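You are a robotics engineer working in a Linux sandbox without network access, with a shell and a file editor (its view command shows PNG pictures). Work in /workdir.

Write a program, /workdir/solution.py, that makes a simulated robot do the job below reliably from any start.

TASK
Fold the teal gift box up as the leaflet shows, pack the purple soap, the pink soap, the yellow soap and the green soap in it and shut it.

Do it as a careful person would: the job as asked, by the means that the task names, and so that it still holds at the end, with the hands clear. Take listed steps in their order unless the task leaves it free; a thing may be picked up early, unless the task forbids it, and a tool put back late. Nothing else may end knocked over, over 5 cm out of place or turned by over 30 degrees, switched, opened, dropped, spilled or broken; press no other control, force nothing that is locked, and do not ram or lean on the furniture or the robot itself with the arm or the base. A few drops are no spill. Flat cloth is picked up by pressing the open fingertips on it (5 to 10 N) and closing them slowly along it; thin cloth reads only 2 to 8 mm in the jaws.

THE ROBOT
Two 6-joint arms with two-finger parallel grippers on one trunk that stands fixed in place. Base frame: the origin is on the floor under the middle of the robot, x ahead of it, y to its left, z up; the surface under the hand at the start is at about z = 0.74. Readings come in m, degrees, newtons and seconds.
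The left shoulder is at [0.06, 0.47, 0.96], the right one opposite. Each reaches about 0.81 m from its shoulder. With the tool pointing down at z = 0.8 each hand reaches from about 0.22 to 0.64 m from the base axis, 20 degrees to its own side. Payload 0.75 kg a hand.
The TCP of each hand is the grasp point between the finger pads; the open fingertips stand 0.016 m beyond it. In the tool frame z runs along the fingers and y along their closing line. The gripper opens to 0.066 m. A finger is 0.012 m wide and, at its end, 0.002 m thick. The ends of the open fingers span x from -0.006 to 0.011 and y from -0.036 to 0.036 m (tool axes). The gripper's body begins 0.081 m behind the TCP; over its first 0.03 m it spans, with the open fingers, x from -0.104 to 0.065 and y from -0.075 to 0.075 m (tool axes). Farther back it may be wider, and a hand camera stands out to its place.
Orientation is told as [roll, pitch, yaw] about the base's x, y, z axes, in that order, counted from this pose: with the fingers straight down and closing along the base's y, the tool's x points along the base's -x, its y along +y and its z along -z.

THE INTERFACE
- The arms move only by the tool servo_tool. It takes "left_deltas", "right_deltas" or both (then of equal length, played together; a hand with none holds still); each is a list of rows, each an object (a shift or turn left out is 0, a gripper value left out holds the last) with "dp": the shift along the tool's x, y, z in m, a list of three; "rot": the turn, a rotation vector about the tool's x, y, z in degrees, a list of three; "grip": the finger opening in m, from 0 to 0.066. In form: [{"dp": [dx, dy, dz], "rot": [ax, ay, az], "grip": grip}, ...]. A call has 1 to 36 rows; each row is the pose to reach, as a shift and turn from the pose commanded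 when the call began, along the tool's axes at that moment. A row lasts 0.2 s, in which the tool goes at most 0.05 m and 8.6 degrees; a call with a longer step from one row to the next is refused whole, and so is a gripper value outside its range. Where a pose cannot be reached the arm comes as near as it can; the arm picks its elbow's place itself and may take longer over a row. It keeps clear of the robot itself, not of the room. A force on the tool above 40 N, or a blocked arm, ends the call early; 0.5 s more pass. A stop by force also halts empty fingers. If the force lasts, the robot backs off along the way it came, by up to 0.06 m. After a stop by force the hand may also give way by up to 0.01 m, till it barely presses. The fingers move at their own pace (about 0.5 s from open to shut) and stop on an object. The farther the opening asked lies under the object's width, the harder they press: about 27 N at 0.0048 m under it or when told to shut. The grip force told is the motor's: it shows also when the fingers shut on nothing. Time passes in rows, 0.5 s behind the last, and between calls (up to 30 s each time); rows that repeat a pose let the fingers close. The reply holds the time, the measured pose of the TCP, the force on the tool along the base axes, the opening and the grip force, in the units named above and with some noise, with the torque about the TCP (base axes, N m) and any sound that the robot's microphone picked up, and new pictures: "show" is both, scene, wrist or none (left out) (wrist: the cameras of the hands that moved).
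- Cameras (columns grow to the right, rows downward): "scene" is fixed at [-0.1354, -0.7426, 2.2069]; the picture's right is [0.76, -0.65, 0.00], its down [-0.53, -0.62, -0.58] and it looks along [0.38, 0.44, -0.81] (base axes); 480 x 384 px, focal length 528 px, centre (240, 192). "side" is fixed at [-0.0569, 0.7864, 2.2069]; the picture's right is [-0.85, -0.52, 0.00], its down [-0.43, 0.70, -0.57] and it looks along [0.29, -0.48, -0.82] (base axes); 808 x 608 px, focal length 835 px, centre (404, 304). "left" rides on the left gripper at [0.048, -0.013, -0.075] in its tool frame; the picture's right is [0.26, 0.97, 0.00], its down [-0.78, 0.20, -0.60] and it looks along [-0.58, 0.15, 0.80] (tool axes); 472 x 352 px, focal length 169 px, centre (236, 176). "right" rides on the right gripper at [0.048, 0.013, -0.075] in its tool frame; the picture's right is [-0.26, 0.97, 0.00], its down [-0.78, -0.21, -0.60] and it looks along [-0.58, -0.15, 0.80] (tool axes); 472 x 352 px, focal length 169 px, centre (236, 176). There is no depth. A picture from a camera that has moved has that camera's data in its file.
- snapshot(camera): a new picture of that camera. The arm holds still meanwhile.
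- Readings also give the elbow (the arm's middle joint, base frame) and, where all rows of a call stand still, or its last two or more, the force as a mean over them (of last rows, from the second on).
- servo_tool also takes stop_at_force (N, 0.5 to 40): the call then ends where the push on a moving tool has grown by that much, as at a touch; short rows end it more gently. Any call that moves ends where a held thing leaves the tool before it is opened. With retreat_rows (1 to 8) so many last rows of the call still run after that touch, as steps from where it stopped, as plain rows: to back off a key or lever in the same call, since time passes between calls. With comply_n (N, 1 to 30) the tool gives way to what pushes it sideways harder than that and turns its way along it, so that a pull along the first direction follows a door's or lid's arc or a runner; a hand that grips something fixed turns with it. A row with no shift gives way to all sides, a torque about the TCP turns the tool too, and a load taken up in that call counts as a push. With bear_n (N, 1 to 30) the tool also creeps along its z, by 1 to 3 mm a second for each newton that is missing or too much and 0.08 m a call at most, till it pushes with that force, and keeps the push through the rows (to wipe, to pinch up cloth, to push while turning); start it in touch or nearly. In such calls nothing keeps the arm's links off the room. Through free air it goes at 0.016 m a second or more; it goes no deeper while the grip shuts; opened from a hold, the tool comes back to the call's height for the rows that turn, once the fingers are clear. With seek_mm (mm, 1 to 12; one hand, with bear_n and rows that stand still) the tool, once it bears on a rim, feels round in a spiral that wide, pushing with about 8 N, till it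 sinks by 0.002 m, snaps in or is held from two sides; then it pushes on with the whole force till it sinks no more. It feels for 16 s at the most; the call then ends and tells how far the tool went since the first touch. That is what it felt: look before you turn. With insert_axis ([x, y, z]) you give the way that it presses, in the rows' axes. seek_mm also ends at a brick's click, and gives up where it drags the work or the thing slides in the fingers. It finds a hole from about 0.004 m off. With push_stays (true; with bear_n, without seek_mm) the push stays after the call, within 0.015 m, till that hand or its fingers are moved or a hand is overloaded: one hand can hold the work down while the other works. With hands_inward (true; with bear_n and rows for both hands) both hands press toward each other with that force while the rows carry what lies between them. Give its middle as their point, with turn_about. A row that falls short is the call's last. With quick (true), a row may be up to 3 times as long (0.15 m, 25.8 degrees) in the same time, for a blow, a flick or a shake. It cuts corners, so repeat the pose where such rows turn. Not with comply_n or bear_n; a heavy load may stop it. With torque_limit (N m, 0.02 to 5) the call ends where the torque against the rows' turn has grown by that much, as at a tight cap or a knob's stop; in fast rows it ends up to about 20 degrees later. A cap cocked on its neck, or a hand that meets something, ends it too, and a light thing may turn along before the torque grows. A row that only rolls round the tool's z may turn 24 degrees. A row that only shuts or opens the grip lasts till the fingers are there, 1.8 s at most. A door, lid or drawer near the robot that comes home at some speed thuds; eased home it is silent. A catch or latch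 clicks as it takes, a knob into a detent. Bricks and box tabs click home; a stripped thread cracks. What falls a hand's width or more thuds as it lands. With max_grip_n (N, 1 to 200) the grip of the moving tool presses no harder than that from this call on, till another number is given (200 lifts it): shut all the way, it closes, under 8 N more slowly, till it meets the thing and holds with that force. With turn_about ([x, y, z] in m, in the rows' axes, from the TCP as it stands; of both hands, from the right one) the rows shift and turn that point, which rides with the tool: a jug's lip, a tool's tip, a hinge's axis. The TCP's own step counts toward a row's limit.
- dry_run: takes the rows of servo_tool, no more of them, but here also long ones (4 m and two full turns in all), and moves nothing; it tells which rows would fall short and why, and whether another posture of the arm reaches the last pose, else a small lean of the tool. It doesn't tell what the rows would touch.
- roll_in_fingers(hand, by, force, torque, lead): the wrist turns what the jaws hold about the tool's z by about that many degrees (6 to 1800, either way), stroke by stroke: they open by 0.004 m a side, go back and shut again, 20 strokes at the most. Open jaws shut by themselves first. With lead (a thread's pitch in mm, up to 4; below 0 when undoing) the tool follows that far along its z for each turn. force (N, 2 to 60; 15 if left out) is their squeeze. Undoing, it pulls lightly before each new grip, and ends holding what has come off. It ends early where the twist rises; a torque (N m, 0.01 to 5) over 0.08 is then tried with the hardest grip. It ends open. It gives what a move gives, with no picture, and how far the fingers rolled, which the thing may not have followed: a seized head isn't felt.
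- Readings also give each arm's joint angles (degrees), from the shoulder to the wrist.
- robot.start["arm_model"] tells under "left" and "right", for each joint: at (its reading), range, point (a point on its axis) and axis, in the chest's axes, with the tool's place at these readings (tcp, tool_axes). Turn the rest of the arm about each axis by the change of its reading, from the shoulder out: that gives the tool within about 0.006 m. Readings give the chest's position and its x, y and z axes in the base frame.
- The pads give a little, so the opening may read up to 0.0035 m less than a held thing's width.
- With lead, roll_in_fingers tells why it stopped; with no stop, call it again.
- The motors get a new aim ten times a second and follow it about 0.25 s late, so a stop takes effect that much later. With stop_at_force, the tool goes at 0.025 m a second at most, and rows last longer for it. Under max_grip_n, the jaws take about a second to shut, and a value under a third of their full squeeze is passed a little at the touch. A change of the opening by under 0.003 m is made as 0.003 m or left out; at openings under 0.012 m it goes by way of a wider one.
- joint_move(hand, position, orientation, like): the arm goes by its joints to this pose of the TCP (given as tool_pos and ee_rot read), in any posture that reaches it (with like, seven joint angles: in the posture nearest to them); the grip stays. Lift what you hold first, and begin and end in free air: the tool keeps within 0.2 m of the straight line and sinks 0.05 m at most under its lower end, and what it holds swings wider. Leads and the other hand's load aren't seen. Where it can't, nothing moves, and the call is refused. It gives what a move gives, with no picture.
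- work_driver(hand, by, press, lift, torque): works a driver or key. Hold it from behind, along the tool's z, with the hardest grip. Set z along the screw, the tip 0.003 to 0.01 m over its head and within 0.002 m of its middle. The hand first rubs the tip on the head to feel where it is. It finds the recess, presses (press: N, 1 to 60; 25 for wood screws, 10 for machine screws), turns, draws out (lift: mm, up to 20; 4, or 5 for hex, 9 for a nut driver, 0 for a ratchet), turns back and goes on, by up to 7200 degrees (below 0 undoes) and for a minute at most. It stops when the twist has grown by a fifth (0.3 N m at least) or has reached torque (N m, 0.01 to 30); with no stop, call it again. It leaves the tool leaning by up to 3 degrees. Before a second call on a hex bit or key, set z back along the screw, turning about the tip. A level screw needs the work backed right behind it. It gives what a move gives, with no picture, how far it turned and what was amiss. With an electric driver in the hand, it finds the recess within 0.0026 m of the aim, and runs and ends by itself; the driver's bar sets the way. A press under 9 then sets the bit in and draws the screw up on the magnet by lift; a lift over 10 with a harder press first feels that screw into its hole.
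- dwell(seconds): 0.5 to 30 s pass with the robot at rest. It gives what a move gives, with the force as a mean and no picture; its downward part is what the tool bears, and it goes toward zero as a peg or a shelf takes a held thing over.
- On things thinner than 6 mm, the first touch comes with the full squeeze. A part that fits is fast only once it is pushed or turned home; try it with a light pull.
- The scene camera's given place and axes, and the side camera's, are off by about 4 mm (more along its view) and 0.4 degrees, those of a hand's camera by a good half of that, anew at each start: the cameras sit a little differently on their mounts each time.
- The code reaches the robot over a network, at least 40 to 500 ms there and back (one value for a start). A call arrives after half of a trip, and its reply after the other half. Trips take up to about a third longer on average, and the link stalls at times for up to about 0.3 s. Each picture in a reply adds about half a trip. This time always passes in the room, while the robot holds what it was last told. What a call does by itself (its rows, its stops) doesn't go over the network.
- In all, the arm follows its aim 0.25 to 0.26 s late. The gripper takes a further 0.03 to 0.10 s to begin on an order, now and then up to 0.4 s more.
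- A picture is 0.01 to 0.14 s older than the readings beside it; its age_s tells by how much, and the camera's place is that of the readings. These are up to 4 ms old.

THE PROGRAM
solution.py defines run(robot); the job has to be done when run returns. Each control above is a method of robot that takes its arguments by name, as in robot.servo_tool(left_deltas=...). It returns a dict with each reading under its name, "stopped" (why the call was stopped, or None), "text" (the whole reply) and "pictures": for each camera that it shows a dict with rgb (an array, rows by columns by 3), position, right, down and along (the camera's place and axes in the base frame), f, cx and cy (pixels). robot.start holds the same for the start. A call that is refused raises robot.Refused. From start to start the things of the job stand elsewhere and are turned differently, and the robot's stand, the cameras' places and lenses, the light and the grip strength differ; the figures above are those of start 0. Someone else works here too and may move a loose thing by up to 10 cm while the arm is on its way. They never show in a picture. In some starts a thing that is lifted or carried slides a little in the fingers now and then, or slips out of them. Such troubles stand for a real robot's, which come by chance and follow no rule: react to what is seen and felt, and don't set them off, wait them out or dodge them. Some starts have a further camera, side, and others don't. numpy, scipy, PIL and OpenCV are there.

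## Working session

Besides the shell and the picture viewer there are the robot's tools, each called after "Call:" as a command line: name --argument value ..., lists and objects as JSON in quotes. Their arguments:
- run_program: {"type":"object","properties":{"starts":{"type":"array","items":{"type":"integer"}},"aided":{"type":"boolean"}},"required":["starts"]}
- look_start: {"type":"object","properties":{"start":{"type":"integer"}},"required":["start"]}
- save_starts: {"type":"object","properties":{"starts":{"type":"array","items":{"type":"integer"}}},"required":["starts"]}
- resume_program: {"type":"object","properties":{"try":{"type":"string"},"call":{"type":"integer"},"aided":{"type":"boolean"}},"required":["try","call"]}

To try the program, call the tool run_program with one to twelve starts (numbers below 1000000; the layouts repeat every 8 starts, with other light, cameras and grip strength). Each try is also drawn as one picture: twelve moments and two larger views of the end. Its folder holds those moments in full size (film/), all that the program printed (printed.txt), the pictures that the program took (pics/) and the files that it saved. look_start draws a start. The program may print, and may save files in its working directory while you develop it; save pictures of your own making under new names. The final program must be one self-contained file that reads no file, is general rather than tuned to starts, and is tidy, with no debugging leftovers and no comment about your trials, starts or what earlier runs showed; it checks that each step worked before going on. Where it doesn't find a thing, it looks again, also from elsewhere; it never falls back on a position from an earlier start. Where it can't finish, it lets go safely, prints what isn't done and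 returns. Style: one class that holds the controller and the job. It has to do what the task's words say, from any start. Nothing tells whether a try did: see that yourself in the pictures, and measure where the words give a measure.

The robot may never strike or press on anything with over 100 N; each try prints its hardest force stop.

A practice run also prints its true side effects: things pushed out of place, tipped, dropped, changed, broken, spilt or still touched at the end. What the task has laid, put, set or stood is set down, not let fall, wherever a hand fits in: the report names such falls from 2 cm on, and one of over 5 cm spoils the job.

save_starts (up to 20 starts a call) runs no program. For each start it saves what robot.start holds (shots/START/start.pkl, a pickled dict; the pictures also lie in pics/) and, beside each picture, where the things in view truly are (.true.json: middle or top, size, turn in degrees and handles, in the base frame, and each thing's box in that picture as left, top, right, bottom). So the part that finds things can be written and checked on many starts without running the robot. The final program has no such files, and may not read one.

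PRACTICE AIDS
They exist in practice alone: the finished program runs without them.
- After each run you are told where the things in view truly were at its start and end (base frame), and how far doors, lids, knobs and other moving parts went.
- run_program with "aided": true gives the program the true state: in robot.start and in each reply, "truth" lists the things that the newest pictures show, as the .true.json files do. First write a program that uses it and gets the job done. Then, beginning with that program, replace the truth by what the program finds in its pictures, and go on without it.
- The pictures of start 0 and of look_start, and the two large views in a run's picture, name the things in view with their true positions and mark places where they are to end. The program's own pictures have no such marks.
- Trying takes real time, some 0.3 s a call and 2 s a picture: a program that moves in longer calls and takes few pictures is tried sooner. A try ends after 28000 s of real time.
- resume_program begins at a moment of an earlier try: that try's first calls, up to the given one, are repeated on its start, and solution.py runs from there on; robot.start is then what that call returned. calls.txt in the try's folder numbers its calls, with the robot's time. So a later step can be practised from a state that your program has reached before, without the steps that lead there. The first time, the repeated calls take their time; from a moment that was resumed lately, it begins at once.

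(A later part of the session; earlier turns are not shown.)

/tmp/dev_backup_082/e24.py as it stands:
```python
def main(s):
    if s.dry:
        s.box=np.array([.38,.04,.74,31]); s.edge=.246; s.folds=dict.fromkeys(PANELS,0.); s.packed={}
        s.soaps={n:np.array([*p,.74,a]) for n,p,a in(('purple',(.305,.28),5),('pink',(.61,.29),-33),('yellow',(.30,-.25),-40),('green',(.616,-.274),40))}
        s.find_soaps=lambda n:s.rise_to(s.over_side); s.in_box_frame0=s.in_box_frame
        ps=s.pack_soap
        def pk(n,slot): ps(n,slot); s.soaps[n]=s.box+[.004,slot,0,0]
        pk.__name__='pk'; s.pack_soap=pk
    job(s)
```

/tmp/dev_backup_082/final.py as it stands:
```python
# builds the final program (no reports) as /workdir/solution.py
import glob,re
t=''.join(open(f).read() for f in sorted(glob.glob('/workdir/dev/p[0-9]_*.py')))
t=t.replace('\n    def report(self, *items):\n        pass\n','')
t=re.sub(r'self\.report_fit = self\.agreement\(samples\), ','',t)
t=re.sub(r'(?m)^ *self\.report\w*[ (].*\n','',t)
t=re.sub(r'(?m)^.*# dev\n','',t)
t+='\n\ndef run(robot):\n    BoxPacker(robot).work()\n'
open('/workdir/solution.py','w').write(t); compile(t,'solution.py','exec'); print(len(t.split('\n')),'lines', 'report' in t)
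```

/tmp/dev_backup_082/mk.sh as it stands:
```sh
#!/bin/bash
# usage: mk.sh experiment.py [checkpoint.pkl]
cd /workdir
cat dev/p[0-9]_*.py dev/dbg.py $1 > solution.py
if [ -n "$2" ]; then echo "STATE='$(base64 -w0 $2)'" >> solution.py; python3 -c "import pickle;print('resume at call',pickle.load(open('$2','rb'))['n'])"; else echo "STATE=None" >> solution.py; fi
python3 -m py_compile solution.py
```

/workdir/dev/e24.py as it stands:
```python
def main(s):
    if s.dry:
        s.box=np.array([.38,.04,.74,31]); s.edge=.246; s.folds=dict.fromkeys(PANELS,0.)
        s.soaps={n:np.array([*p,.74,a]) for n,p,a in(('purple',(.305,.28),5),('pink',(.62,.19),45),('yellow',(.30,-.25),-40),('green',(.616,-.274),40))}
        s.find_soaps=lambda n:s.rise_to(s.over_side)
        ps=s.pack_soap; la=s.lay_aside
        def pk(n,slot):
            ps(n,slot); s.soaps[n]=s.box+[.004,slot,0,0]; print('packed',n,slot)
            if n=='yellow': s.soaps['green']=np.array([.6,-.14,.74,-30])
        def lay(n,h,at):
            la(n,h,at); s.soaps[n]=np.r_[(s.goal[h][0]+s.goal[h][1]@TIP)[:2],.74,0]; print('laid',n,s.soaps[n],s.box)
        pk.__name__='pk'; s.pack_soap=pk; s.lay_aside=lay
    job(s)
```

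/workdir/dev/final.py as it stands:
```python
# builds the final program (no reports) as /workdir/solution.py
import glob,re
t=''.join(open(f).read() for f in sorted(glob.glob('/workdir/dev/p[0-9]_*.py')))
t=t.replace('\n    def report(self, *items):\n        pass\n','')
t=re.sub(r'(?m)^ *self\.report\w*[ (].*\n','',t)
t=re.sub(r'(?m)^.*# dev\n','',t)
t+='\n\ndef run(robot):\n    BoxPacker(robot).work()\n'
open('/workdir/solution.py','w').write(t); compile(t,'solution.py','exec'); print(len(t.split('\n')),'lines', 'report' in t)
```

```bash
cd /workdir; dev/mk.sh dev/e24.py runs/004_start5/ck_cal.pkl; python3 dev/dry.py 2>&1 | tail -3 | cut -c1-160; python3 dev/final.py; awk 'length>120' solution.py; python3 -m pyflakes solution.py 2>&1 | head; cp solution.py dev/final_122.py; diff dev/final_105.py solution.py
```

```text
resume at call 8
  !! call 361 steer shut_lid {'right body/lid': 1}
  !! call 380 both rise_to {'right finger/lid': 7}
dry: calls 382 time 1121
1621 lines False
python3.13: No module named pyflakes
12a13
> from itertools import cycle
63c64
< ROLL = ((8, -0.021, 0.052, 0.045, 28, 1, 2), (8, -0.019, 0.04, 0.044, 18, 1.2, 4), (7, -0.022, 0.028, 0.04, 8, 1, 5),
---
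> ROLL = ((11, -0.021, 0.052, 0.045, 28, 0, 2), (11, -0.019, 0.04, 0.044, 18, -0.5, 4), (9, -0.022, 0.028, 0.04, 8, 0, 5),
855c856
<     def look(self, *guesses, helpers=(), earlier=()):
---
>     def look(self, *guesses, hands=HANDS, helpers=(), earlier=()):
858c859
<         shots = [*earlier, *(self.shot(hand) for hand in HANDS)]
---
>         shots = [*earlier, *(self.shot(hand) for hand in hands)]
1084c1085
<         self.steer({hand: arc((112, 122, 128, 130), 2.5)}, 2, step=0.01)
---
>         self.steer({hand: arc((113, 123, 129, 131), 2.5)}, 2, step=0.01)
1132,1134c1133,1140
<         other = OTHER[hand]
<         curled = self.folds["top"] + self.folds["inner"] > 45
<         entry = BEHIND_CURL if curled else BEHIND_WALL
---
> 
>         def on_wall(x, z, *rest):
>             """The more the wall is curled already, the nearer its end is to its foot."""
>             part = min(0.0815 * np.cos(np.radians(curl / 2)) / np.hypot(x + 0.0592, z), 1)
>             return (x + 0.0592) * part - 0.0592, z * part, *rest
>         other, curl = OTHER[hand], self.folds["top"] + self.folds["inner"]
>         curled = curl > 80
>         entry = BEHIND_CURL if curled else [BEHIND_WALL[0], *(on_wall(*goal) for goal in BEHIND_WALL[1:])]
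1167,1169c1173,1176
<     def lock_front(self, hand):
<         """Roll the front wall over the ears and press its tabs home, while
<         the pinching hand drags the inner wall down."""
---
>     def lock_front(self, hands):
>         """Roll the front wall over the ears and press its tabs home, while the pinching hand drags
>         the inner wall down. The hands take turns, since a side that leans far out jams the roll."""
>         hand = next(hands)
1405a1413
>         held = self.width(hand)
1407,1408c1415,1416
<         self.carrier = None
<         self.release([hand], self.width(hand) + 0.007)
---
>         lost, self.carrier = self.width(hand) < held - 0.008, None
>         self.release([hand], max(self.width(hand), held) + 0.007)
1409a1418,1419
>         if lost:
>             raise Trouble("the soap left the fingers on its way down")
1458,1459c1468,1479
<         self.follow({hand: [at(by_box(slot), 0.048)]}, step=0.015)
<         self.set_down(hand, at(by_box(slot), -0.001))
---
>         for height in (0.048, 0.06):  # a soap that hangs low catches on the wall and pushes the box
>             self.follow({hand: [self.raised(self.goal[hand], 0.01 + height), at(by_box(slot), height)]},
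>                         step=0.015, hold=2)
>             self.check_grip([hand], 0.012, 0.045)
>             last = self.box
>             with suppress(Trouble):
>                 self.look(hands=[OTHER[hand]])
>             if np.all(np.abs(self.box - last) < [0.009, 0.009, 1, 5]):
>                 self.box = last
>                 self.set_down(hand, at(by_box(slot), -0.001))
>                 return
>         raise Trouble("the soap does not get over the wall")
1496,1500c1516,1520
<             if not self.by_lid(self.soaps[name]):
<                 slot = max((slot for slot in SLOTS if slot not in filled), key=lambda y: y * self.soaps[name][1] > 0)
<                 laid[name] = laid.get(name, 0) + 1 if self.attempt(self.pack_soap, name, slot) else 0
<                 self.inspect()
<             if not laid.get(name) and self.by_lid(self.soaps[name]):
---
>             slot = max((slot for slot in SLOTS if slot not in filled), key=lambda y: y * self.soaps[name][1] > 0)
>             packed = not self.by_lid(self.soaps[name]) and self.attempt(self.pack_soap, name, slot)
>             laid[name] = laid.get(name, 0) + 1 if packed else 0
>             self.inspect()
>             if not packed and self.by_lid(self.soaps[name]):
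1558c1578
<         self.fold(creases, self.lock_front, "left")
---
>         self.fold(creases, self.lock_front, cycle(HANDS))
```

Call:
run_program --starts '[63,64,65,66,67,68,69,70,71,72,73,74]'

```text
start 63: the program ran to its end; ended at 110 s after 50 calls; force stops 0; side effects: none; picture: runs/122_start63/film.png
truly, at the start (base frame, m): teal gift box middle [0.402, -0.002, 0.741], turned -84.0 degrees; purple soap middle [0.443, 0.202, 0.749], turned -75.0 degrees; teal gift box inside top [0.404, -0.002, 0.743], turned -84.0 degrees; pink soap middle [0.613, 0.293, 0.749], turned -123.0 degrees; yellow soap middle [0.379, -0.273, 0.749], turned -95.0 degrees; green soap middle [0.563, -0.224, 0.749], turned -65.0 degrees; teal gift box right front ear middle [0.335, -0.142, 0.741], turned to 0.0 degrees (shut 90.0, open 0.0); teal gift box right side middle [0.416, -0.133, 0.741], turned to 0.0 degrees (shut 90.0, open 0.0); teal gift box left front ear middle [0.307, 0.121, 0.741], turned to 0.0 degrees (shut 90.0, open 0.0); teal gift box front wall middle [0.323, -0.01, 0.741], turned to -0.0 degrees (shut 90.0, open 0.0); teal gift box wall top middle [0.299, -0.013, 0.741], turned to -0.0 degrees (shut 90.0, open 0.0); teal gift box inner wall middle [0.276, -0.015, 0.741], turned to -0.0 degrees (shut 90.0, open 0.0); teal gift box left side middle [0.388, 0.13, 0.741], turned to 0.0 degrees (shut 90.0, open 0.0); teal gift box right back ear middle [0.494, -0.125, 0.741], turned to 0.0 degrees (shut 90.0, open 0.0); teal gift box left back ear middle [0.467, 0.137, 0.741], turned to 0.0 degrees (shut 90.0, open 0.0); teal gift box back wall middle [0.481, 0.006, 0.741], turned to -0.0 degrees (shut 90.0, open 0.0)
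truly, at the end (base frame, m): teal gift box middle [0.402, -0.002, 0.741], turned -84.0 degrees; purple soap middle [0.443, 0.202, 0.749], turned -75.0 degrees; teal gift box inside top [0.404, -0.002, 0.743], turned -84.0 degrees; pink soap middle [0.613, 0.293, 0.749], turned -123.0 degrees; yellow soap middle [0.379, -0.273, 0.749], turned -95.0 degrees; green soap middle [0.563, -0.224, 0.749], turned -65.0 degrees; teal gift box left side middle [0.388, 0.13, 0.741], turned to 0.0 degrees (shut 90.0, open 0.0); teal gift box right side middle [0.416, -0.133, 0.741], turned to 0.0 degrees (shut 90.0, open 0.0); teal gift box right front ear middle [0.335, -0.142, 0.741], turned to 0.0 degrees (shut 90.0, open 0.0); teal gift box left front ear middle [0.307, 0.121, 0.741], turned to 0.0 degrees (shut 90.0, open 0.0); teal gift box left back ear middle [0.467, 0.137, 0.741], turned to 0.0 degrees (shut 90.0, open 0.0); teal gift box right back ear middle [0.494, -0.125, 0.741], turned to 0.0 degrees (shut 90.0, open 0.0); teal gift box left lid wing middle [0.545, 0.136, 0.741], turned to 0.0 degrees (shut 90.0, open 0.0); teal gift box front wall middle [0.323, -0.01, 0.741], turned to -0.0 degrees (shut 90.0, open 0.0); teal gift box wall top middle [0.299, -0.013, 0.741], turned to -0.0 degrees (shut 90.0, open 0.0); teal gift box inner wall middle [0.276, -0.015, 0.741], turned to -0.0 degrees (shut 90.0, open 0.0)
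truly, parts that move: teal gift box right front ear turns from 90 (shut) to 0 (open) degrees: 0 at the start, 0 to 0 on the way, 0 at the end; teal gift box right side turns from 90 (shut) to 0 (open) degrees: 0 at the start, 0 to 0 on the way, 0 at the end; teal gift box left front ear turns from 90 (shut) to 0 (open) degrees: 0 at the start, 0 to 0 on the way, 0 at the end; teal gift box front wall turns from 90 (shut) to 0 (open) degrees: -0 at the start, -0 to -0 on the way, -0 at the end; teal gift box wall top turns from 90 (shut) to 0 (open) degrees: -0 at the start, -0 to -0 on the way, -0 at the end; teal gift box inner wall turns from 90 (shut) to 0 (open) degrees: -0 at the start, -0 to -0 on the way, -0 at the end; teal gift box left side turns from 90 (shut) to 0 (open) degrees: 0 at the start, 0 to 0 on the way, 0 at the end; teal gift box right back ear turns from 90 (shut) to 0 (open) degrees: 0 at the start, 0 to 0 on the way, 0 at the end
survey: the pictures of the flat box do not agree
survey: the pictures of the flat box do not agree
survey: the pictures of the flat box do not agree
Giving up: the flat box is not found. Not done: find the box and the soaps, fold the sides up, fold the ears in, fold the front wall up, roll the inner wall over, fold the lid's flaps, fold the back wall up, pack the soaps, shut the lid.

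start 64: the program ran to its end; ended at 1035 s after 497 calls; force stops 0; side effects: none; picture: runs/122_start64/film.png
truly, at the start (base frame, m): teal gift box middle [0.388, -0.002, 0.741], turned -101.0 degrees; purple soap middle [0.404, 0.27, 0.749], turned -46.0 degrees; teal gift box inside top [0.389, -0.002, 0.743], turned -101.0 degrees; pink soap middle [0.604, 0.185, 0.749], turned -60.0 degrees; yellow soap middle [0.395, -0.284, 0.749], turned -68.0 degrees; green soap middle [0.506, -0.23, 0.749], turned -107.0 degrees; teal gift box left front ear middle [0.333, 0.143, 0.741], turned to 0.0 degrees (shut 90.0, open 0.0); teal gift box right side middle [0.363, -0.131, 0.741], turned to 0.0 degrees (shut 90.0, open 0.0); teal gift box right front ear middle [0.283, -0.116, 0.741], turned to 0.0 degrees (shut 90.0, open 0.0); teal gift box left side middle [0.413, 0.128, 0.741], turned to 0.0 degrees (shut 90.0, open 0.0); teal gift box front wall middle [0.309, 0.013, 0.741], turned to -0.0 degrees (shut 90.0, open 0.0); teal gift box wall top middle [0.286, 0.018, 0.741], turned to -0.0 degrees (shut 90.0, open 0.0); teal gift box inner wall middle [0.263, 0.022, 0.741], turned to -0.0 degrees (shut 90.0, open 0.0); teal gift box right back ear middle [0.441, -0.146, 0.741], turned to 0.0 degrees (shut 90.0, open 0.0); teal gift box left back ear middle [0.49, 0.113, 0.741], turned to 0.0 degrees (shut 90.0, open 0.0); teal gift box back wall middle [0.466, -0.017, 0.741], turned to -0.0 degrees (shut 90.0, open 0.0)
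truly, at the end (base frame, m): teal gift box middle [0.374, 0.05, 0.741], turned -177.0 degrees; purple soap middle [0.396, 0.046, 0.752], turned -174.0 degrees; teal gift box inside top [0.374, 0.049, 0.743], turned -177.0 degrees; pink soap middle [0.446, 0.05, 0.752], turned -177.0 degrees; yellow soap middle [0.352, 0.044, 0.752], turned -176.0 degrees; teal gift box wall top middle [0.371, 0.106, 0.783], turned to 82.7 degrees (shut 90.0, open 0.0); teal gift box lid flap middle [0.371, 0.098, 0.769], turned to 87.4 degrees (shut 90.0, open 0.0); teal gift box front wall middle [0.371, 0.11, 0.762], turned to 89.3 degrees (shut 90.0, open 0.0); teal gift box inner wall middle [0.371, 0.102, 0.763], turned to 96.3 degrees (shut 90.0, open 0.0); teal gift box left front ear middle [0.457, 0.111, 0.762], turned to 89.5 degrees (shut 90.0, open 0.0); teal gift box lid middle [0.374, 0.043, 0.784], turned to 91.7 degrees (shut 90.0, open 0.0); teal gift box right front ear middle [0.285, 0.102, 0.762], turned to 89.5 degrees (shut 90.0, open 0.0); teal gift box left lid wing middle [0.478, 0.051, 0.769], turned to 100.3 degrees (shut 90.0, open 0.0); teal gift box left side middle [0.485, 0.056, 0.762], turned to 89.7 degrees (shut 90.0, open 0.0); teal gift box back wall middle [0.377, -0.01, 0.762], turned to 86.8 degrees (shut 90.0, open 0.0); teal gift box right lid wing middle [0.269, 0.04, 0.769], turned to 97.4 degrees (shut 90.0, open 0.0)
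truly, parts that move: teal gift box left front ear turns from 90 (shut) to 0 (open) degrees: 0 at the start, 0 to 141.9 on the way, 89.5 at the end; teal gift box right side turns from 90 (shut) to 0 (open) degrees: 0 at the start, 0 to 131.5 on the way, 88.6 at the end; teal gift box right front ear turns from 90 (shut) to 0 (open) degrees: 0 at the start, 0 to 142.2 on the way, 89.5 at the end; teal gift box left side turns from 90 (shut) to 0 (open) degrees: 0 at the start, -0.1 to 133.5 on the way, 89.7 at the end; teal gift box front wall turns from 90 (shut) to 0 (open) degrees: -0 at the start, -4.5 to 92.5 on the way, 89.3 at the end; teal gift box wall top turns from 90 (shut) to 0 (open) degrees: -0 at the start, -3.7 to 94 on the way, 82.7 at the end; teal gift box inner wall turns from 90 (shut) to 0 (open) degrees: -0 at the start, -7 to 121.1 on the way, 96.3 at the end; teal gift box right back ear turns from 90 (shut) to 0 (open) degrees: 0 at the start, -0.1 to 143.4 on the way, 94.6 at the end
The box is folded, packed and shut.

start 65: the program ran to its end; ended at 1286 s after 499 calls; force stops 0; side effects: none; picture: runs/122_start65/film.png
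truly, at the start (base frame, m): teal gift box middle [0.38, 0.002, 0.741], turned -94.0 degrees; purple soap middle [0.305, 0.281, 0.749], turned -85.0 degrees; teal gift box inside top [0.382, 0.001, 0.743], turned -94.0 degrees; pink soap middle [0.574, 0.206, 0.749], turned -94.0 degrees; yellow soap middle [0.306, -0.218, 0.749], turned -99.0 degrees; green soap middle [0.549, -0.213, 0.749], turned -49.0 degrees; teal gift box right side middle [0.371, -0.13, 0.741], turned to 0.0 degrees (shut 90.0, open 0.0); teal gift box right front ear middle [0.29, -0.124, 0.741], turned to 0.0 degrees (shut 90.0, open 0.0); teal gift box left front ear middle [0.309, 0.139, 0.741], turned to 0.0 degrees (shut 90.0, open 0.0); teal gift box left side middle [0.39, 0.133, 0.741], turned to 0.0 degrees (shut 90.0, open 0.0); teal gift box front wall middle [0.301, 0.007, 0.741], turned to -0.0 degrees (shut 90.0, open 0.0); teal gift box right back ear middle [0.45, -0.136, 0.741], turned to 0.0 degrees (shut 90.0, open 0.0); teal gift box wall top middle [0.277, 0.009, 0.741], turned to -0.0 degrees (shut 90.0, open 0.0); teal gift box inner wall middle [0.254, 0.011, 0.741], turned to -0.0 degrees (shut 90.0, open 0.0); teal gift box left back ear middle [0.469, 0.127, 0.741], turned to 0.0 degrees (shut 90.0, open 0.0); teal gift box back wall middle [0.46, -0.004, 0.741], turned to -0.0 degrees (shut 90.0, open 0.0)
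truly, at the end (base frame, m): teal gift box middle [0.376, 0.046, 0.741], turned 180.0 degrees; purple soap middle [0.399, 0.042, 0.752], turned 178.0 degrees; teal gift box inside top [0.376, 0.044, 0.743], turned 180.0 degrees; pink soap middle [0.449, 0.041, 0.752], turned -180.0 degrees; yellow soap middle [0.351, 0.043, 0.752], turned 179.0 degrees; teal gift box wall top middle [0.376, 0.102, 0.783], turned to 82.4 degrees (shut 90.0, open 0.0); teal gift box front wall middle [0.376, 0.105, 0.762], turned to 89.3 degrees (shut 90.0, open 0.0); teal gift box lid flap middle [0.376, 0.093, 0.766], turned to 86.2 degrees (shut 90.0, open 0.0); teal gift box inner wall middle [0.376, 0.098, 0.763], turned to 96.5 degrees (shut 90.0, open 0.0); teal gift box left front ear middle [0.462, 0.101, 0.762], turned to 89.5 degrees (shut 90.0, open 0.0); teal gift box lid middle [0.376, 0.038, 0.782], turned to 93.1 degrees (shut 90.0, open 0.0); teal gift box right front ear middle [0.29, 0.102, 0.762], turned to 89.5 degrees (shut 90.0, open 0.0); teal gift box left lid wing middle [0.48, 0.041, 0.768], turned to 100.1 degrees (shut 90.0, open 0.0); teal gift box left side middle [0.488, 0.045, 0.762], turned to 89.1 degrees (shut 90.0, open 0.0); teal gift box back wall middle [0.376, -0.015, 0.762], turned to 87.0 degrees (shut 90.0, open 0.0); teal gift box right lid wing middle [0.27, 0.041, 0.768], turned to 96.4 degrees (shut 90.0, open 0.0)
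truly, parts that move: teal gift box right side turns from 90 (shut) to 0 (open) degrees: 0 at the start, 0 to 131.5 on the way, 88.6 at the end; teal gift box right front ear turns from 90 (shut) to 0 (open) degrees: 0 at the start, 0 to 143.7 on the way, 89.5 at the end; teal gift box left front ear turns from 90 (shut) to 0 (open) degrees: 0 at the start, 0 to 143.8 on the way, 89.5 at the end; teal gift box left side turns from 90 (shut) to 0 (open) degrees: 0 at the start, 0 to 131.2 on the way, 89.1 at the end; teal gift box front wall turns from 90 (shut) to 0 (open) degrees: -0 at the start, -3.6 to 92.4 on the way, 89.3 at the end; teal gift box right back ear turns from 90 (shut) to 0 (open) degrees: 0 at the start, 0 to 144.6 on the way, 89.7 at the end; teal gift box wall top turns from 90 (shut) to 0 (open) degrees: -0 at the start, -2.8 to 94 on the way, 82.4 at the end; teal gift box inner wall turns from 90 (shut) to 0 (open) degrees: -0 at the start, -5.7 to 121.5 on the way, 96.5 at the end
The box is folded, packed and shut.

start 66: the program ran to its end; ended at 1196 s after 536 calls; force stops 0; side effects: none; picture: runs/122_start66/film.png
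truly, at the start (base frame, m): teal gift box middle [0.395, 0.04, 0.741], turned -89.0 degrees; purple soap middle [0.426, 0.257, 0.749], turned -124.0 degrees; teal gift box inside top [0.397, 0.04, 0.743], turned -89.0 degrees; pink soap middle [0.587, 0.273, 0.749], turned -65.0 degrees; yellow soap middle [0.304, -0.189, 0.749], turned -130.0 degrees; green soap middle [0.476, -0.22, 0.749], turned -68.0 degrees; teal gift box right front ear middle [0.317, -0.094, 0.741], turned to 0.0 degrees (shut 90.0, open 0.0); teal gift box right side middle [0.399, -0.093, 0.741], turned to 0.0 degrees (shut 90.0, open 0.0); teal gift box front wall middle [0.316, 0.038, 0.741], turned to -0.0 degrees (shut 90.0, open 0.0); teal gift box right back ear middle [0.478, -0.09, 0.741], turned to 0.0 degrees (shut 90.0, open 0.0); teal gift box wall top middle [0.292, 0.037, 0.741], turned to -0.0 degrees (shut 90.0, open 0.0); teal gift box left side middle [0.392, 0.172, 0.741], turned to 0.0 degrees (shut 90.0, open 0.0); teal gift box left front ear middle [0.311, 0.17, 0.741], turned to 0.0 degrees (shut 90.0, open 0.0); teal gift box inner wall middle [0.268, 0.037, 0.741], turned to -0.0 degrees (shut 90.0, open 0.0); teal gift box left back ear middle [0.471, 0.173, 0.741], turned to 0.0 degrees (shut 90.0, open 0.0); teal gift box back wall middle [0.475, 0.041, 0.741], turned to -0.0 degrees (shut 90.0, open 0.0)
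truly, at the end (base frame, m): teal gift box middle [0.373, 0.053, 0.741], turned -177.0 degrees; purple soap middle [0.399, 0.048, 0.752], turned -176.0 degrees; teal gift box inside top [0.373, 0.051, 0.743], turned -177.0 degrees; pink soap middle [0.447, 0.052, 0.752], turned -177.0 degrees; yellow soap middle [0.35, 0.051, 0.752], turned -179.0 degrees; green soap middle [0.3, 0.045, 0.752], turned -177.0 degrees; teal gift box wall top middle [0.37, 0.109, 0.783], turned to 82.6 degrees (shut 90.0, open 0.0); teal gift box front wall middle [0.37, 0.112, 0.762], turned to 89.3 degrees (shut 90.0, open 0.0); teal gift box inner wall middle [0.371, 0.105, 0.763], turned to 96.4 degrees (shut 90.0, open 0.0); teal gift box lid flap middle [0.371, 0.101, 0.764], turned to 85.3 degrees (shut 90.0, open 0.0); teal gift box lid middle [0.373, 0.046, 0.781], turned to 94.1 degrees (shut 90.0, open 0.0); teal gift box right front ear middle [0.285, 0.105, 0.762], turned to 89.5 degrees (shut 90.0, open 0.0); teal gift box left lid wing middle [0.479, 0.053, 0.767], turned to 95.7 degrees (shut 90.0, open 0.0); teal gift box left side middle [0.485, 0.058, 0.762], turned to 89.4 degrees (shut 90.0, open 0.0); teal gift box back wall middle [0.376, -0.007, 0.762], turned to 87.0 degrees (shut 90.0, open 0.0); teal gift box right lid wing middle [0.268, 0.043, 0.767], turned to 96.7 degrees (shut 90.0, open 0.0)
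truly, parts that move: teal gift box right front ear turns from 90 (shut) to 0 (open) degrees: 0 at the start, 0 to 143.9 on the way, 89.5 at the end; teal gift box right side turns from 90 (shut) to 0 (open) degrees: 0 at the start, 0 to 131.6 on the way, 88.6 at the end; teal gift box front wall turns from 90 (shut) to 0 (open) degrees: -0 at the start, -3.8 to 92.3 on the way, 89.3 at the end; teal gift box right back ear turns from 90 (shut) to 0 (open) degrees: 0 at the start, 0 to 143.8 on the way, 90.6 at the end; teal gift box wall top turns from 90 (shut) to 0 (open) degrees: -0 at the start, -2.9 to 94 on the way, 82.6 at the end; teal gift box left side turns from 90 (shut) to 0 (open) degrees: 0 at the start, 0 to 132.8 on the way, 89.4 at the end; teal gift box left front ear turns from 90 (shut) to 0 (open) degrees: 0 at the start, 0 to 143.1 on the way, 89.5 at the end; teal gift box inner wall turns from 90 (shut) to 0 (open) degrees: -0 at the start, -5.6 to 121.3 on the way, 96.4 at the end
pack soap: the left hand holds 0.0 mm
pack soap: the left hand holds 0.0 mm
The box is folded, packed and shut.

start 67: the program ran to its end; ended at 1180 s after 491 calls; force stops 0; side effects: none; picture: runs/122_start67/film.png
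truly, at the start (base frame, m): teal gift box middle [0.385, -0.019, 0.741], turned -95.0 degrees; purple soap middle [0.331, 0.287, 0.749], turned -66.0 degrees; teal gift box inside top [0.387, -0.019, 0.743], turned -95.0 degrees; pink soap middle [0.508, 0.283, 0.749], turned -134.0 degrees; yellow soap middle [0.298, -0.246, 0.749], turned -104.0 degrees; green soap middle [0.415, -0.236, 0.749], turned -58.0 degrees; teal gift box right side middle [0.373, -0.15, 0.741], turned to 0.0 degrees (shut 90.0, open 0.0); teal gift box right front ear middle [0.292, -0.142, 0.741], turned to 0.0 degrees (shut 90.0, open 0.0); teal gift box front wall middle [0.305, -0.011, 0.741], turned to -0.0 degrees (shut 90.0, open 0.0); teal gift box wall top middle [0.282, -0.009, 0.741], turned to -0.0 degrees (shut 90.0, open 0.0); teal gift box inner wall middle [0.258, -0.007, 0.741], turned to -0.0 degrees (shut 90.0, open 0.0); teal gift box right back ear middle [0.451, -0.157, 0.741], turned to 0.0 degrees (shut 90.0, open 0.0); teal gift box back wall middle [0.464, -0.026, 0.741], turned to -0.0 degrees (shut 90.0, open 0.0); teal gift box right lid wing middle [0.53, -0.155, 0.741], turned to 0.0 degrees (shut 90.0, open 0.0); teal gift box left front ear middle [0.316, 0.12, 0.741], turned to 0.0 degrees (shut 90.0, open 0.0); teal gift box lid middle [0.539, -0.033, 0.741], turned to -0.0 degrees (shut 90.0, open 0.0)
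truly, at the end (base frame, m): teal gift box middle [0.38, 0.05, 0.741], turned -177.0 degrees; purple soap middle [0.407, 0.039, 0.752], turned -175.0 degrees; teal gift box inside top [0.38, 0.048, 0.743], turned -177.0 degrees; pink soap middle [0.454, 0.051, 0.752], turned -176.0 degrees; yellow soap middle [0.357, 0.048, 0.752], turned -177.0 degrees; green soap middle [0.307, 0.038, 0.752], turned -176.0 degrees; teal gift box wall top middle [0.377, 0.106, 0.783], turned to 82.6 degrees (shut 90.0, open 0.0); teal gift box front wall middle [0.377, 0.109, 0.762], turned to 89.3 degrees (shut 90.0, open 0.0); teal gift box inner wall middle [0.377, 0.102, 0.763], turned to 96.3 degrees (shut 90.0, open 0.0); teal gift box lid flap middle [0.377, 0.097, 0.763], turned to 84.7 degrees (shut 90.0, open 0.0); teal gift box left front ear middle [0.463, 0.11, 0.762], turned to 89.5 degrees (shut 90.0, open 0.0); teal gift box lid middle [0.381, 0.043, 0.781], turned to 94.7 degrees (shut 90.0, open 0.0); teal gift box right front ear middle [0.291, 0.101, 0.762], turned to 89.5 degrees (shut 90.0, open 0.0); teal gift box left lid wing middle [0.486, 0.051, 0.766], turned to 95.1 degrees (shut 90.0, open 0.0); teal gift box left side middle [0.492, 0.056, 0.762], turned to 89.6 degrees (shut 90.0, open 0.0); teal gift box right lid wing middle [0.276, 0.039, 0.766], turned to 98.6 degrees (shut 90.0, open 0.0)
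truly, parts that move: teal gift box right side turns from 90 (shut) to 0 (open) degrees: 0 at the start, -0.1 to 128.5 on the way, 88.6 at the end; teal gift box right front ear turns from 90 (shut) to 0 (open) degrees: 0 at the start, 0 to 142.3 on the way, 89.5 at the end; teal gift box front wall turns from 90 (shut) to 0 (open) degrees: -0 at the start, -8.6 to 92.4 on the way, 89.3 at the end; teal gift box wall top turns from 90 (shut) to 0 (open) degrees: -0 at the start, -3.5 to 94.7 on the way, 82.6 at the end; teal gift box inner wall turns from 90 (shut) to 0 (open) degrees: -0 at the start, -4.3 to 122.6 on the way, 96.3 at the end; teal gift box right back ear turns from 90 (shut) to 0 (open) degrees: 0 at the start, 0 to 144.2 on the way, 91.6 at the end; teal gift box back wall turns from 90 (shut) to 0 (open) degrees: -0 at the start, -0.8 to 90.8 on the way, 87.1 at the end; teal gift box right lid wing turns from 90 (shut) to 0 (open) degrees: 0 at the start, 0 to 164.9 on the way, 98.6 at the end
The box is folded, packed and shut.

start 68: the program ran to its end; ended at 1192 s after 519 calls; force stops 0; side effects: none; picture: runs/122_start68/film.png
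truly, at the start (base frame, m): teal gift box middle [0.387, 0.028, 0.741], turned -59.0 degrees; purple soap middle [0.434, 0.323, 0.749], turned -83.0 degrees; teal gift box inside top [0.388, 0.029, 0.743], turned -59.0 degrees; pink soap middle [0.551, 0.316, 0.749], turned -103.0 degrees; yellow soap middle [0.508, -0.168, 0.749], turned -112.0 degrees; green soap middle [0.603, -0.264, 0.749], turned -54.0 degrees; teal gift box left lid wing middle [0.457, 0.214, 0.741], turned to 0.0 degrees (shut 90.0, open 0.0); teal gift box right front ear middle [0.386, -0.127, 0.741], turned to 0.0 degrees (shut 90.0, open 0.0); teal gift box left back ear middle [0.385, 0.182, 0.741], turned to 0.0 degrees (shut 90.0, open 0.0); teal gift box wall top middle [0.298, -0.026, 0.741], turned to -0.0 degrees (shut 90.0, open 0.0); teal gift box inner wall middle [0.278, -0.038, 0.741], turned to -0.0 degrees (shut 90.0, open 0.0); teal gift box front wall middle [0.319, -0.014, 0.741], turned to -0.0 degrees (shut 90.0, open 0.0); teal gift box right side middle [0.456, -0.085, 0.741], turned to 0.0 degrees (shut 90.0, open 0.0); teal gift box lid middle [0.518, 0.109, 0.741], turned to -0.0 degrees (shut 90.0, open 0.0); teal gift box left side middle [0.318, 0.141, 0.741], turned to 0.0 degrees (shut 90.0, open 0.0); teal gift box lid flap middle [0.578, 0.145, 0.741], turned to 0.0 degrees (shut 90.0, open 0.0)
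truly, at the end (base frame, m): teal gift box middle [0.373, 0.06, 0.741], turned -177.0 degrees; purple soap middle [0.401, 0.052, 0.752], turned -176.0 degrees; teal gift box inside top [0.373, 0.058, 0.743], turned -177.0 degrees; pink soap middle [0.448, 0.061, 0.752], turned -177.0 degrees; yellow soap middle [0.35, 0.051, 0.752], turned -176.0 degrees; green soap middle [0.302, 0.053, 0.752], turned -175.0 degrees; teal gift box wall top middle [0.37, 0.116, 0.783], turned to 80.9 degrees (shut 90.0, open 0.0); teal gift box front wall middle [0.37, 0.119, 0.762], turned to 89.3 degrees (shut 90.0, open 0.0); teal gift box inner wall middle [0.37, 0.112, 0.764], turned to 98.0 degrees (shut 90.0, open 0.0); teal gift box lid flap middle [0.37, 0.107, 0.765], turned to 85.9 degrees (shut 90.0, open 0.0); teal gift box left front ear middle [0.456, 0.12, 0.762], turned to 89.5 degrees (shut 90.0, open 0.0); teal gift box lid middle [0.374, 0.052, 0.782], turned to 93.6 degrees (shut 90.0, open 0.0); teal gift box right front ear middle [0.284, 0.111, 0.762], turned to 89.5 degrees (shut 90.0, open 0.0); teal gift box left lid wing middle [0.479, 0.061, 0.767], turned to 96.6 degrees (shut 90.0, open 0.0); teal gift box left side middle [0.485, 0.066, 0.762], turned to 89.1 degrees (shut 90.0, open 0.0); teal gift box right lid wing middle [0.268, 0.049, 0.767], turned to 95.1 degrees (shut 90.0, open 0.0)
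truly, parts that move: teal gift box left lid wing turns from 90 (shut) to 0 (open) degrees: 0 at the start, 0 to 162.9 on the way, 96.6 at the end; teal gift box right front ear turns from 90 (shut) to 0 (open) degrees: 0 at the start, -1.4 to 139.6 on the way, 89.5 at the end; teal gift box left back ear turns from 90 (shut) to 0 (open) degrees: 0 at the start, -0.3 to 144 on the way, 89.4 at the end; teal gift box wall top turns from 90 (shut) to 0 (open) degrees: -0 at the start, -2.3 to 93.9 on the way, 80.9 at the end; teal gift box inner wall turns from 90 (shut) to 0 (open) degrees: -0 at the start, -4.8 to 124.1 on the way, 98 at the end; teal gift box front wall turns from 90 (shut) to 0 (open) degrees: -0 at the start, -2.9 to 92.2 on the way, 89.3 at the end; teal gift box right side turns from 90 (shut) to 0 (open) degrees: 0 at the start, -0.1 to 135 on the way, 89.5 at the end; teal gift box lid turns from 90 (shut) to 0 (open) degrees: -0 at the start, -0.6 to 93.6 on the way, 93.6 at the end
shut lid: the lid does not come down
The box is folded, packed and shut.

start 69: the program ran to its end; ended at 1070 s after 504 calls; force stops 0; side effects: none; picture: runs/122_start69/film.png
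truly, at the start (base frame, m): teal gift box middle [0.403, 0.03, 0.741], turned -87.0 degrees; purple soap middle [0.4, 0.305, 0.749], turned -98.0 degrees; teal gift box inside top [0.404, 0.03, 0.743], turned -87.0 degrees; pink soap middle [0.583, 0.272, 0.749], turned -66.0 degrees; yellow soap middle [0.308, -0.215, 0.749], turned -73.0 degrees; green soap middle [0.587, -0.198, 0.749], turned -85.0 degrees; teal gift box left side middle [0.395, 0.162, 0.741], turned to 0.0 degrees (shut 90.0, open 0.0); teal gift box left front ear middle [0.314, 0.157, 0.741], turned to 0.0 degrees (shut 90.0, open 0.0); teal gift box left back ear middle [0.474, 0.166, 0.741], turned to 0.0 degrees (shut 90.0, open 0.0); teal gift box right front ear middle [0.329, -0.107, 0.741], turned to 0.0 degrees (shut 90.0, open 0.0); teal gift box right side middle [0.41, -0.102, 0.741], turned to 0.0 degrees (shut 90.0, open 0.0); teal gift box left lid wing middle [0.552, 0.16, 0.741], turned to 0.0 degrees (shut 90.0, open 0.0); teal gift box front wall middle [0.323, 0.025, 0.741], turned to -0.0 degrees (shut 90.0, open 0.0); teal gift box wall top middle [0.299, 0.024, 0.741], turned to -0.0 degrees (shut 90.0, open 0.0); teal gift box inner wall middle [0.276, 0.023, 0.741], turned to -0.0 degrees (shut 90.0, open 0.0); teal gift box back wall middle [0.482, 0.034, 0.741], turned to -0.0 degrees (shut 90.0, open 0.0)
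truly, at the end (base frame, m): teal gift box middle [0.371, 0.046, 0.741], turned -178.0 degrees; purple soap middle [0.398, 0.038, 0.752], turned -174.0 degrees; teal gift box inside top [0.371, 0.045, 0.743], turned -178.0 degrees; pink soap middle [0.445, 0.042, 0.752], turned -178.0 degrees; yellow soap middle [0.35, 0.04, 0.752], turned -178.0 degrees; green soap middle [0.3, 0.038, 0.752], turned -178.0 degrees; teal gift box wall top middle [0.369, 0.102, 0.783], turned to 83.0 degrees (shut 90.0, open 0.0); teal gift box front wall middle [0.369, 0.106, 0.762], turned to 89.3 degrees (shut 90.0, open 0.0); teal gift box inner wall middle [0.37, 0.099, 0.763], turned to 95.9 degrees (shut 90.0, open 0.0); teal gift box lid flap middle [0.37, 0.094, 0.763], turned to 85.0 degrees (shut 90.0, open 0.0); teal gift box left front ear middle [0.455, 0.105, 0.762], turned to 89.5 degrees (shut 90.0, open 0.0); teal gift box lid middle [0.371, 0.039, 0.781], turned to 94.5 degrees (shut 90.0, open 0.0); teal gift box right front ear middle [0.283, 0.1, 0.762], turned to 89.5 degrees (shut 90.0, open 0.0); teal gift box back wall middle [0.373, -0.014, 0.762], turned to 87.0 degrees (shut 90.0, open 0.0); teal gift box left lid wing middle [0.476, 0.044, 0.766], turned to 96.5 degrees (shut 90.0, open 0.0); teal gift box left side middle [0.483, 0.049, 0.762], turned to 89.5 degrees (shut 90.0, open 0.0)
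truly, parts that move: teal gift box left side turns from 90 (shut) to 0 (open) degrees: 0 at the start, 0 to 132.1 on the way, 89.5 at the end; teal gift box left front ear turns from 90 (shut) to 0 (open) degrees: 0 at the start, 0 to 144.4 on the way, 89.5 at the end; teal gift box left back ear turns from 90 (shut) to 0 (open) degrees: 0 at the start, -0.8 to 144.2 on the way, 90.5 at the end; teal gift box right front ear turns from 90 (shut) to 0 (open) degrees: 0 at the start, 0 to 139.1 on the way, 89.5 at the end; teal gift box right side turns from 90 (shut) to 0 (open) degrees: 0 at the start, 0 to 133.4 on the way, 88.8 at the end; teal gift box left lid wing turns from 90 (shut) to 0 (open) degrees: 0 at the start, 0 to 162.6 on the way, 96.5 at the end; teal gift box front wall turns from 90 (shut) to 0 (open) degrees: -0 at the start, -7.1 to 92.2 on the way, 89.3 at the end; teal gift box wall top turns from 90 (shut) to 0 (open) degrees: -0 at the start, -2.5 to 94.1 on the way, 83 at the end
park soap: the right hand cannot reach [ 0.575 -0.16   0.824]
park soap: the right hand holds 0.0 mm
The box is folded, packed and shut.

start 70: the program ran to its end; ended at 1012 s after 478 calls; force stops 0; side effects: none; picture: runs/122_start70/film.png
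truly, at the start (base frame, m): teal gift box middle [0.401, 0.014, 0.741], turned -93.0 degrees; purple soap middle [0.382, 0.235, 0.749], turned -72.0 degrees; teal gift box inside top [0.403, 0.014, 0.743], turned -93.0 degrees; pink soap middle [0.556, 0.277, 0.749], turned -66.0 degrees; yellow soap middle [0.467, -0.233, 0.749], turned -88.0 degrees; green soap middle [0.616, -0.274, 0.749], turned -95.0 degrees; teal gift box left side middle [0.409, 0.146, 0.741], turned to 0.0 degrees (shut 90.0, open 0.0); teal gift box left back ear middle [0.487, 0.141, 0.741], turned to 0.0 degrees (shut 90.0, open 0.0); teal gift box left front ear middle [0.327, 0.15, 0.741], turned to 0.0 degrees (shut 90.0, open 0.0); teal gift box right front ear middle [0.313, -0.113, 0.741], turned to 0.0 degrees (shut 90.0, open 0.0); teal gift box right side middle [0.394, -0.118, 0.741], turned to 0.0 degrees (shut 90.0, open 0.0); teal gift box left lid wing middle [0.564, 0.127, 0.741], turned to 0.0 degrees (shut 90.0, open 0.0); teal gift box back wall middle [0.481, 0.009, 0.741], turned to -0.0 degrees (shut 90.0, open 0.0); teal gift box right back ear middle [0.473, -0.122, 0.741], turned to 0.0 degrees (shut 90.0, open 0.0); teal gift box front wall middle [0.322, 0.018, 0.741], turned to -0.0 degrees (shut 90.0, open 0.0); teal gift box wall top middle [0.298, 0.02, 0.741], turned to -0.0 degrees (shut 90.0, open 0.0)
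truly, at the end (base frame, m): teal gift box middle [0.38, 0.064, 0.741], turned -175.0 degrees; purple soap middle [0.404, 0.066, 0.752], turned -177.0 degrees; teal gift box inside top [0.38, 0.062, 0.743], turned -175.0 degrees; pink soap middle [0.453, 0.066, 0.752], turned -175.0 degrees; yellow soap middle [0.356, 0.06, 0.752], turned -174.0 degrees; green soap middle [0.307, 0.057, 0.752], turned -174.0 degrees; teal gift box wall top middle [0.375, 0.12, 0.783], turned to 82.7 degrees (shut 90.0, open 0.0); teal gift box lid flap middle [0.375, 0.111, 0.77], turned to 87.6 degrees (shut 90.0, open 0.0); teal gift box front wall middle [0.374, 0.123, 0.762], turned to 89.3 degrees (shut 90.0, open 0.0); teal gift box inner wall middle [0.375, 0.116, 0.763], turned to 96.2 degrees (shut 90.0, open 0.0); teal gift box lid middle [0.38, 0.057, 0.784], turned to 91.4 degrees (shut 90.0, open 0.0); teal gift box left front ear middle [0.46, 0.128, 0.762], turned to 89.5 degrees (shut 90.0, open 0.0); teal gift box right front ear middle [0.289, 0.112, 0.762], turned to 89.5 degrees (shut 90.0, open 0.0); teal gift box left lid wing middle [0.485, 0.069, 0.77], turned to 98.4 degrees (shut 90.0, open 0.0); teal gift box left side middle [0.491, 0.074, 0.762], turned to 89.4 degrees (shut 90.0, open 0.0); teal gift box right lid wing middle [0.276, 0.05, 0.769], turned to 97.4 degrees (shut 90.0, open 0.0)
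truly, parts that move: teal gift box left side turns from 90 (shut) to 0 (open) degrees: 0 at the start, 0 to 133.6 on the way, 89.4 at the end; teal gift box left back ear turns from 90 (shut) to 0 (open) degrees: 0 at the start, 0 to 143.4 on the way, 91.1 at the end; teal gift box left front ear turns from 90 (shut) to 0 (open) degrees: 0 at the start, 0 to 143.4 on the way, 89.5 at the end; teal gift box right front ear turns from 90 (shut) to 0 (open) degrees: 0 at the start, 0 to 143.3 on the way, 89.5 at the end; teal gift box right side turns from 90 (shut) to 0 (open) degrees: 0 at the start, 0 to 131.9 on the way, 89 at the end; teal gift box left lid wing turns from 90 (shut) to 0 (open) degrees: 0 at the start, 0 to 164.8 on the way, 98.4 at the end; teal gift box back wall turns from 90 (shut) to 0 (open) degrees: -0 at the start, -1.4 to 91.7 on the way, 90.6 at the end; teal gift box right back ear turns from 90 (shut) to 0 (open) degrees: 0 at the start, 0 to 144 on the way, 91.2 at the end
The box is folded, packed and shut.

start 71: the program ran to its end; ended at 1033 s after 498 calls; force stops 0; side effects: none; picture: runs/122_start71/film.png
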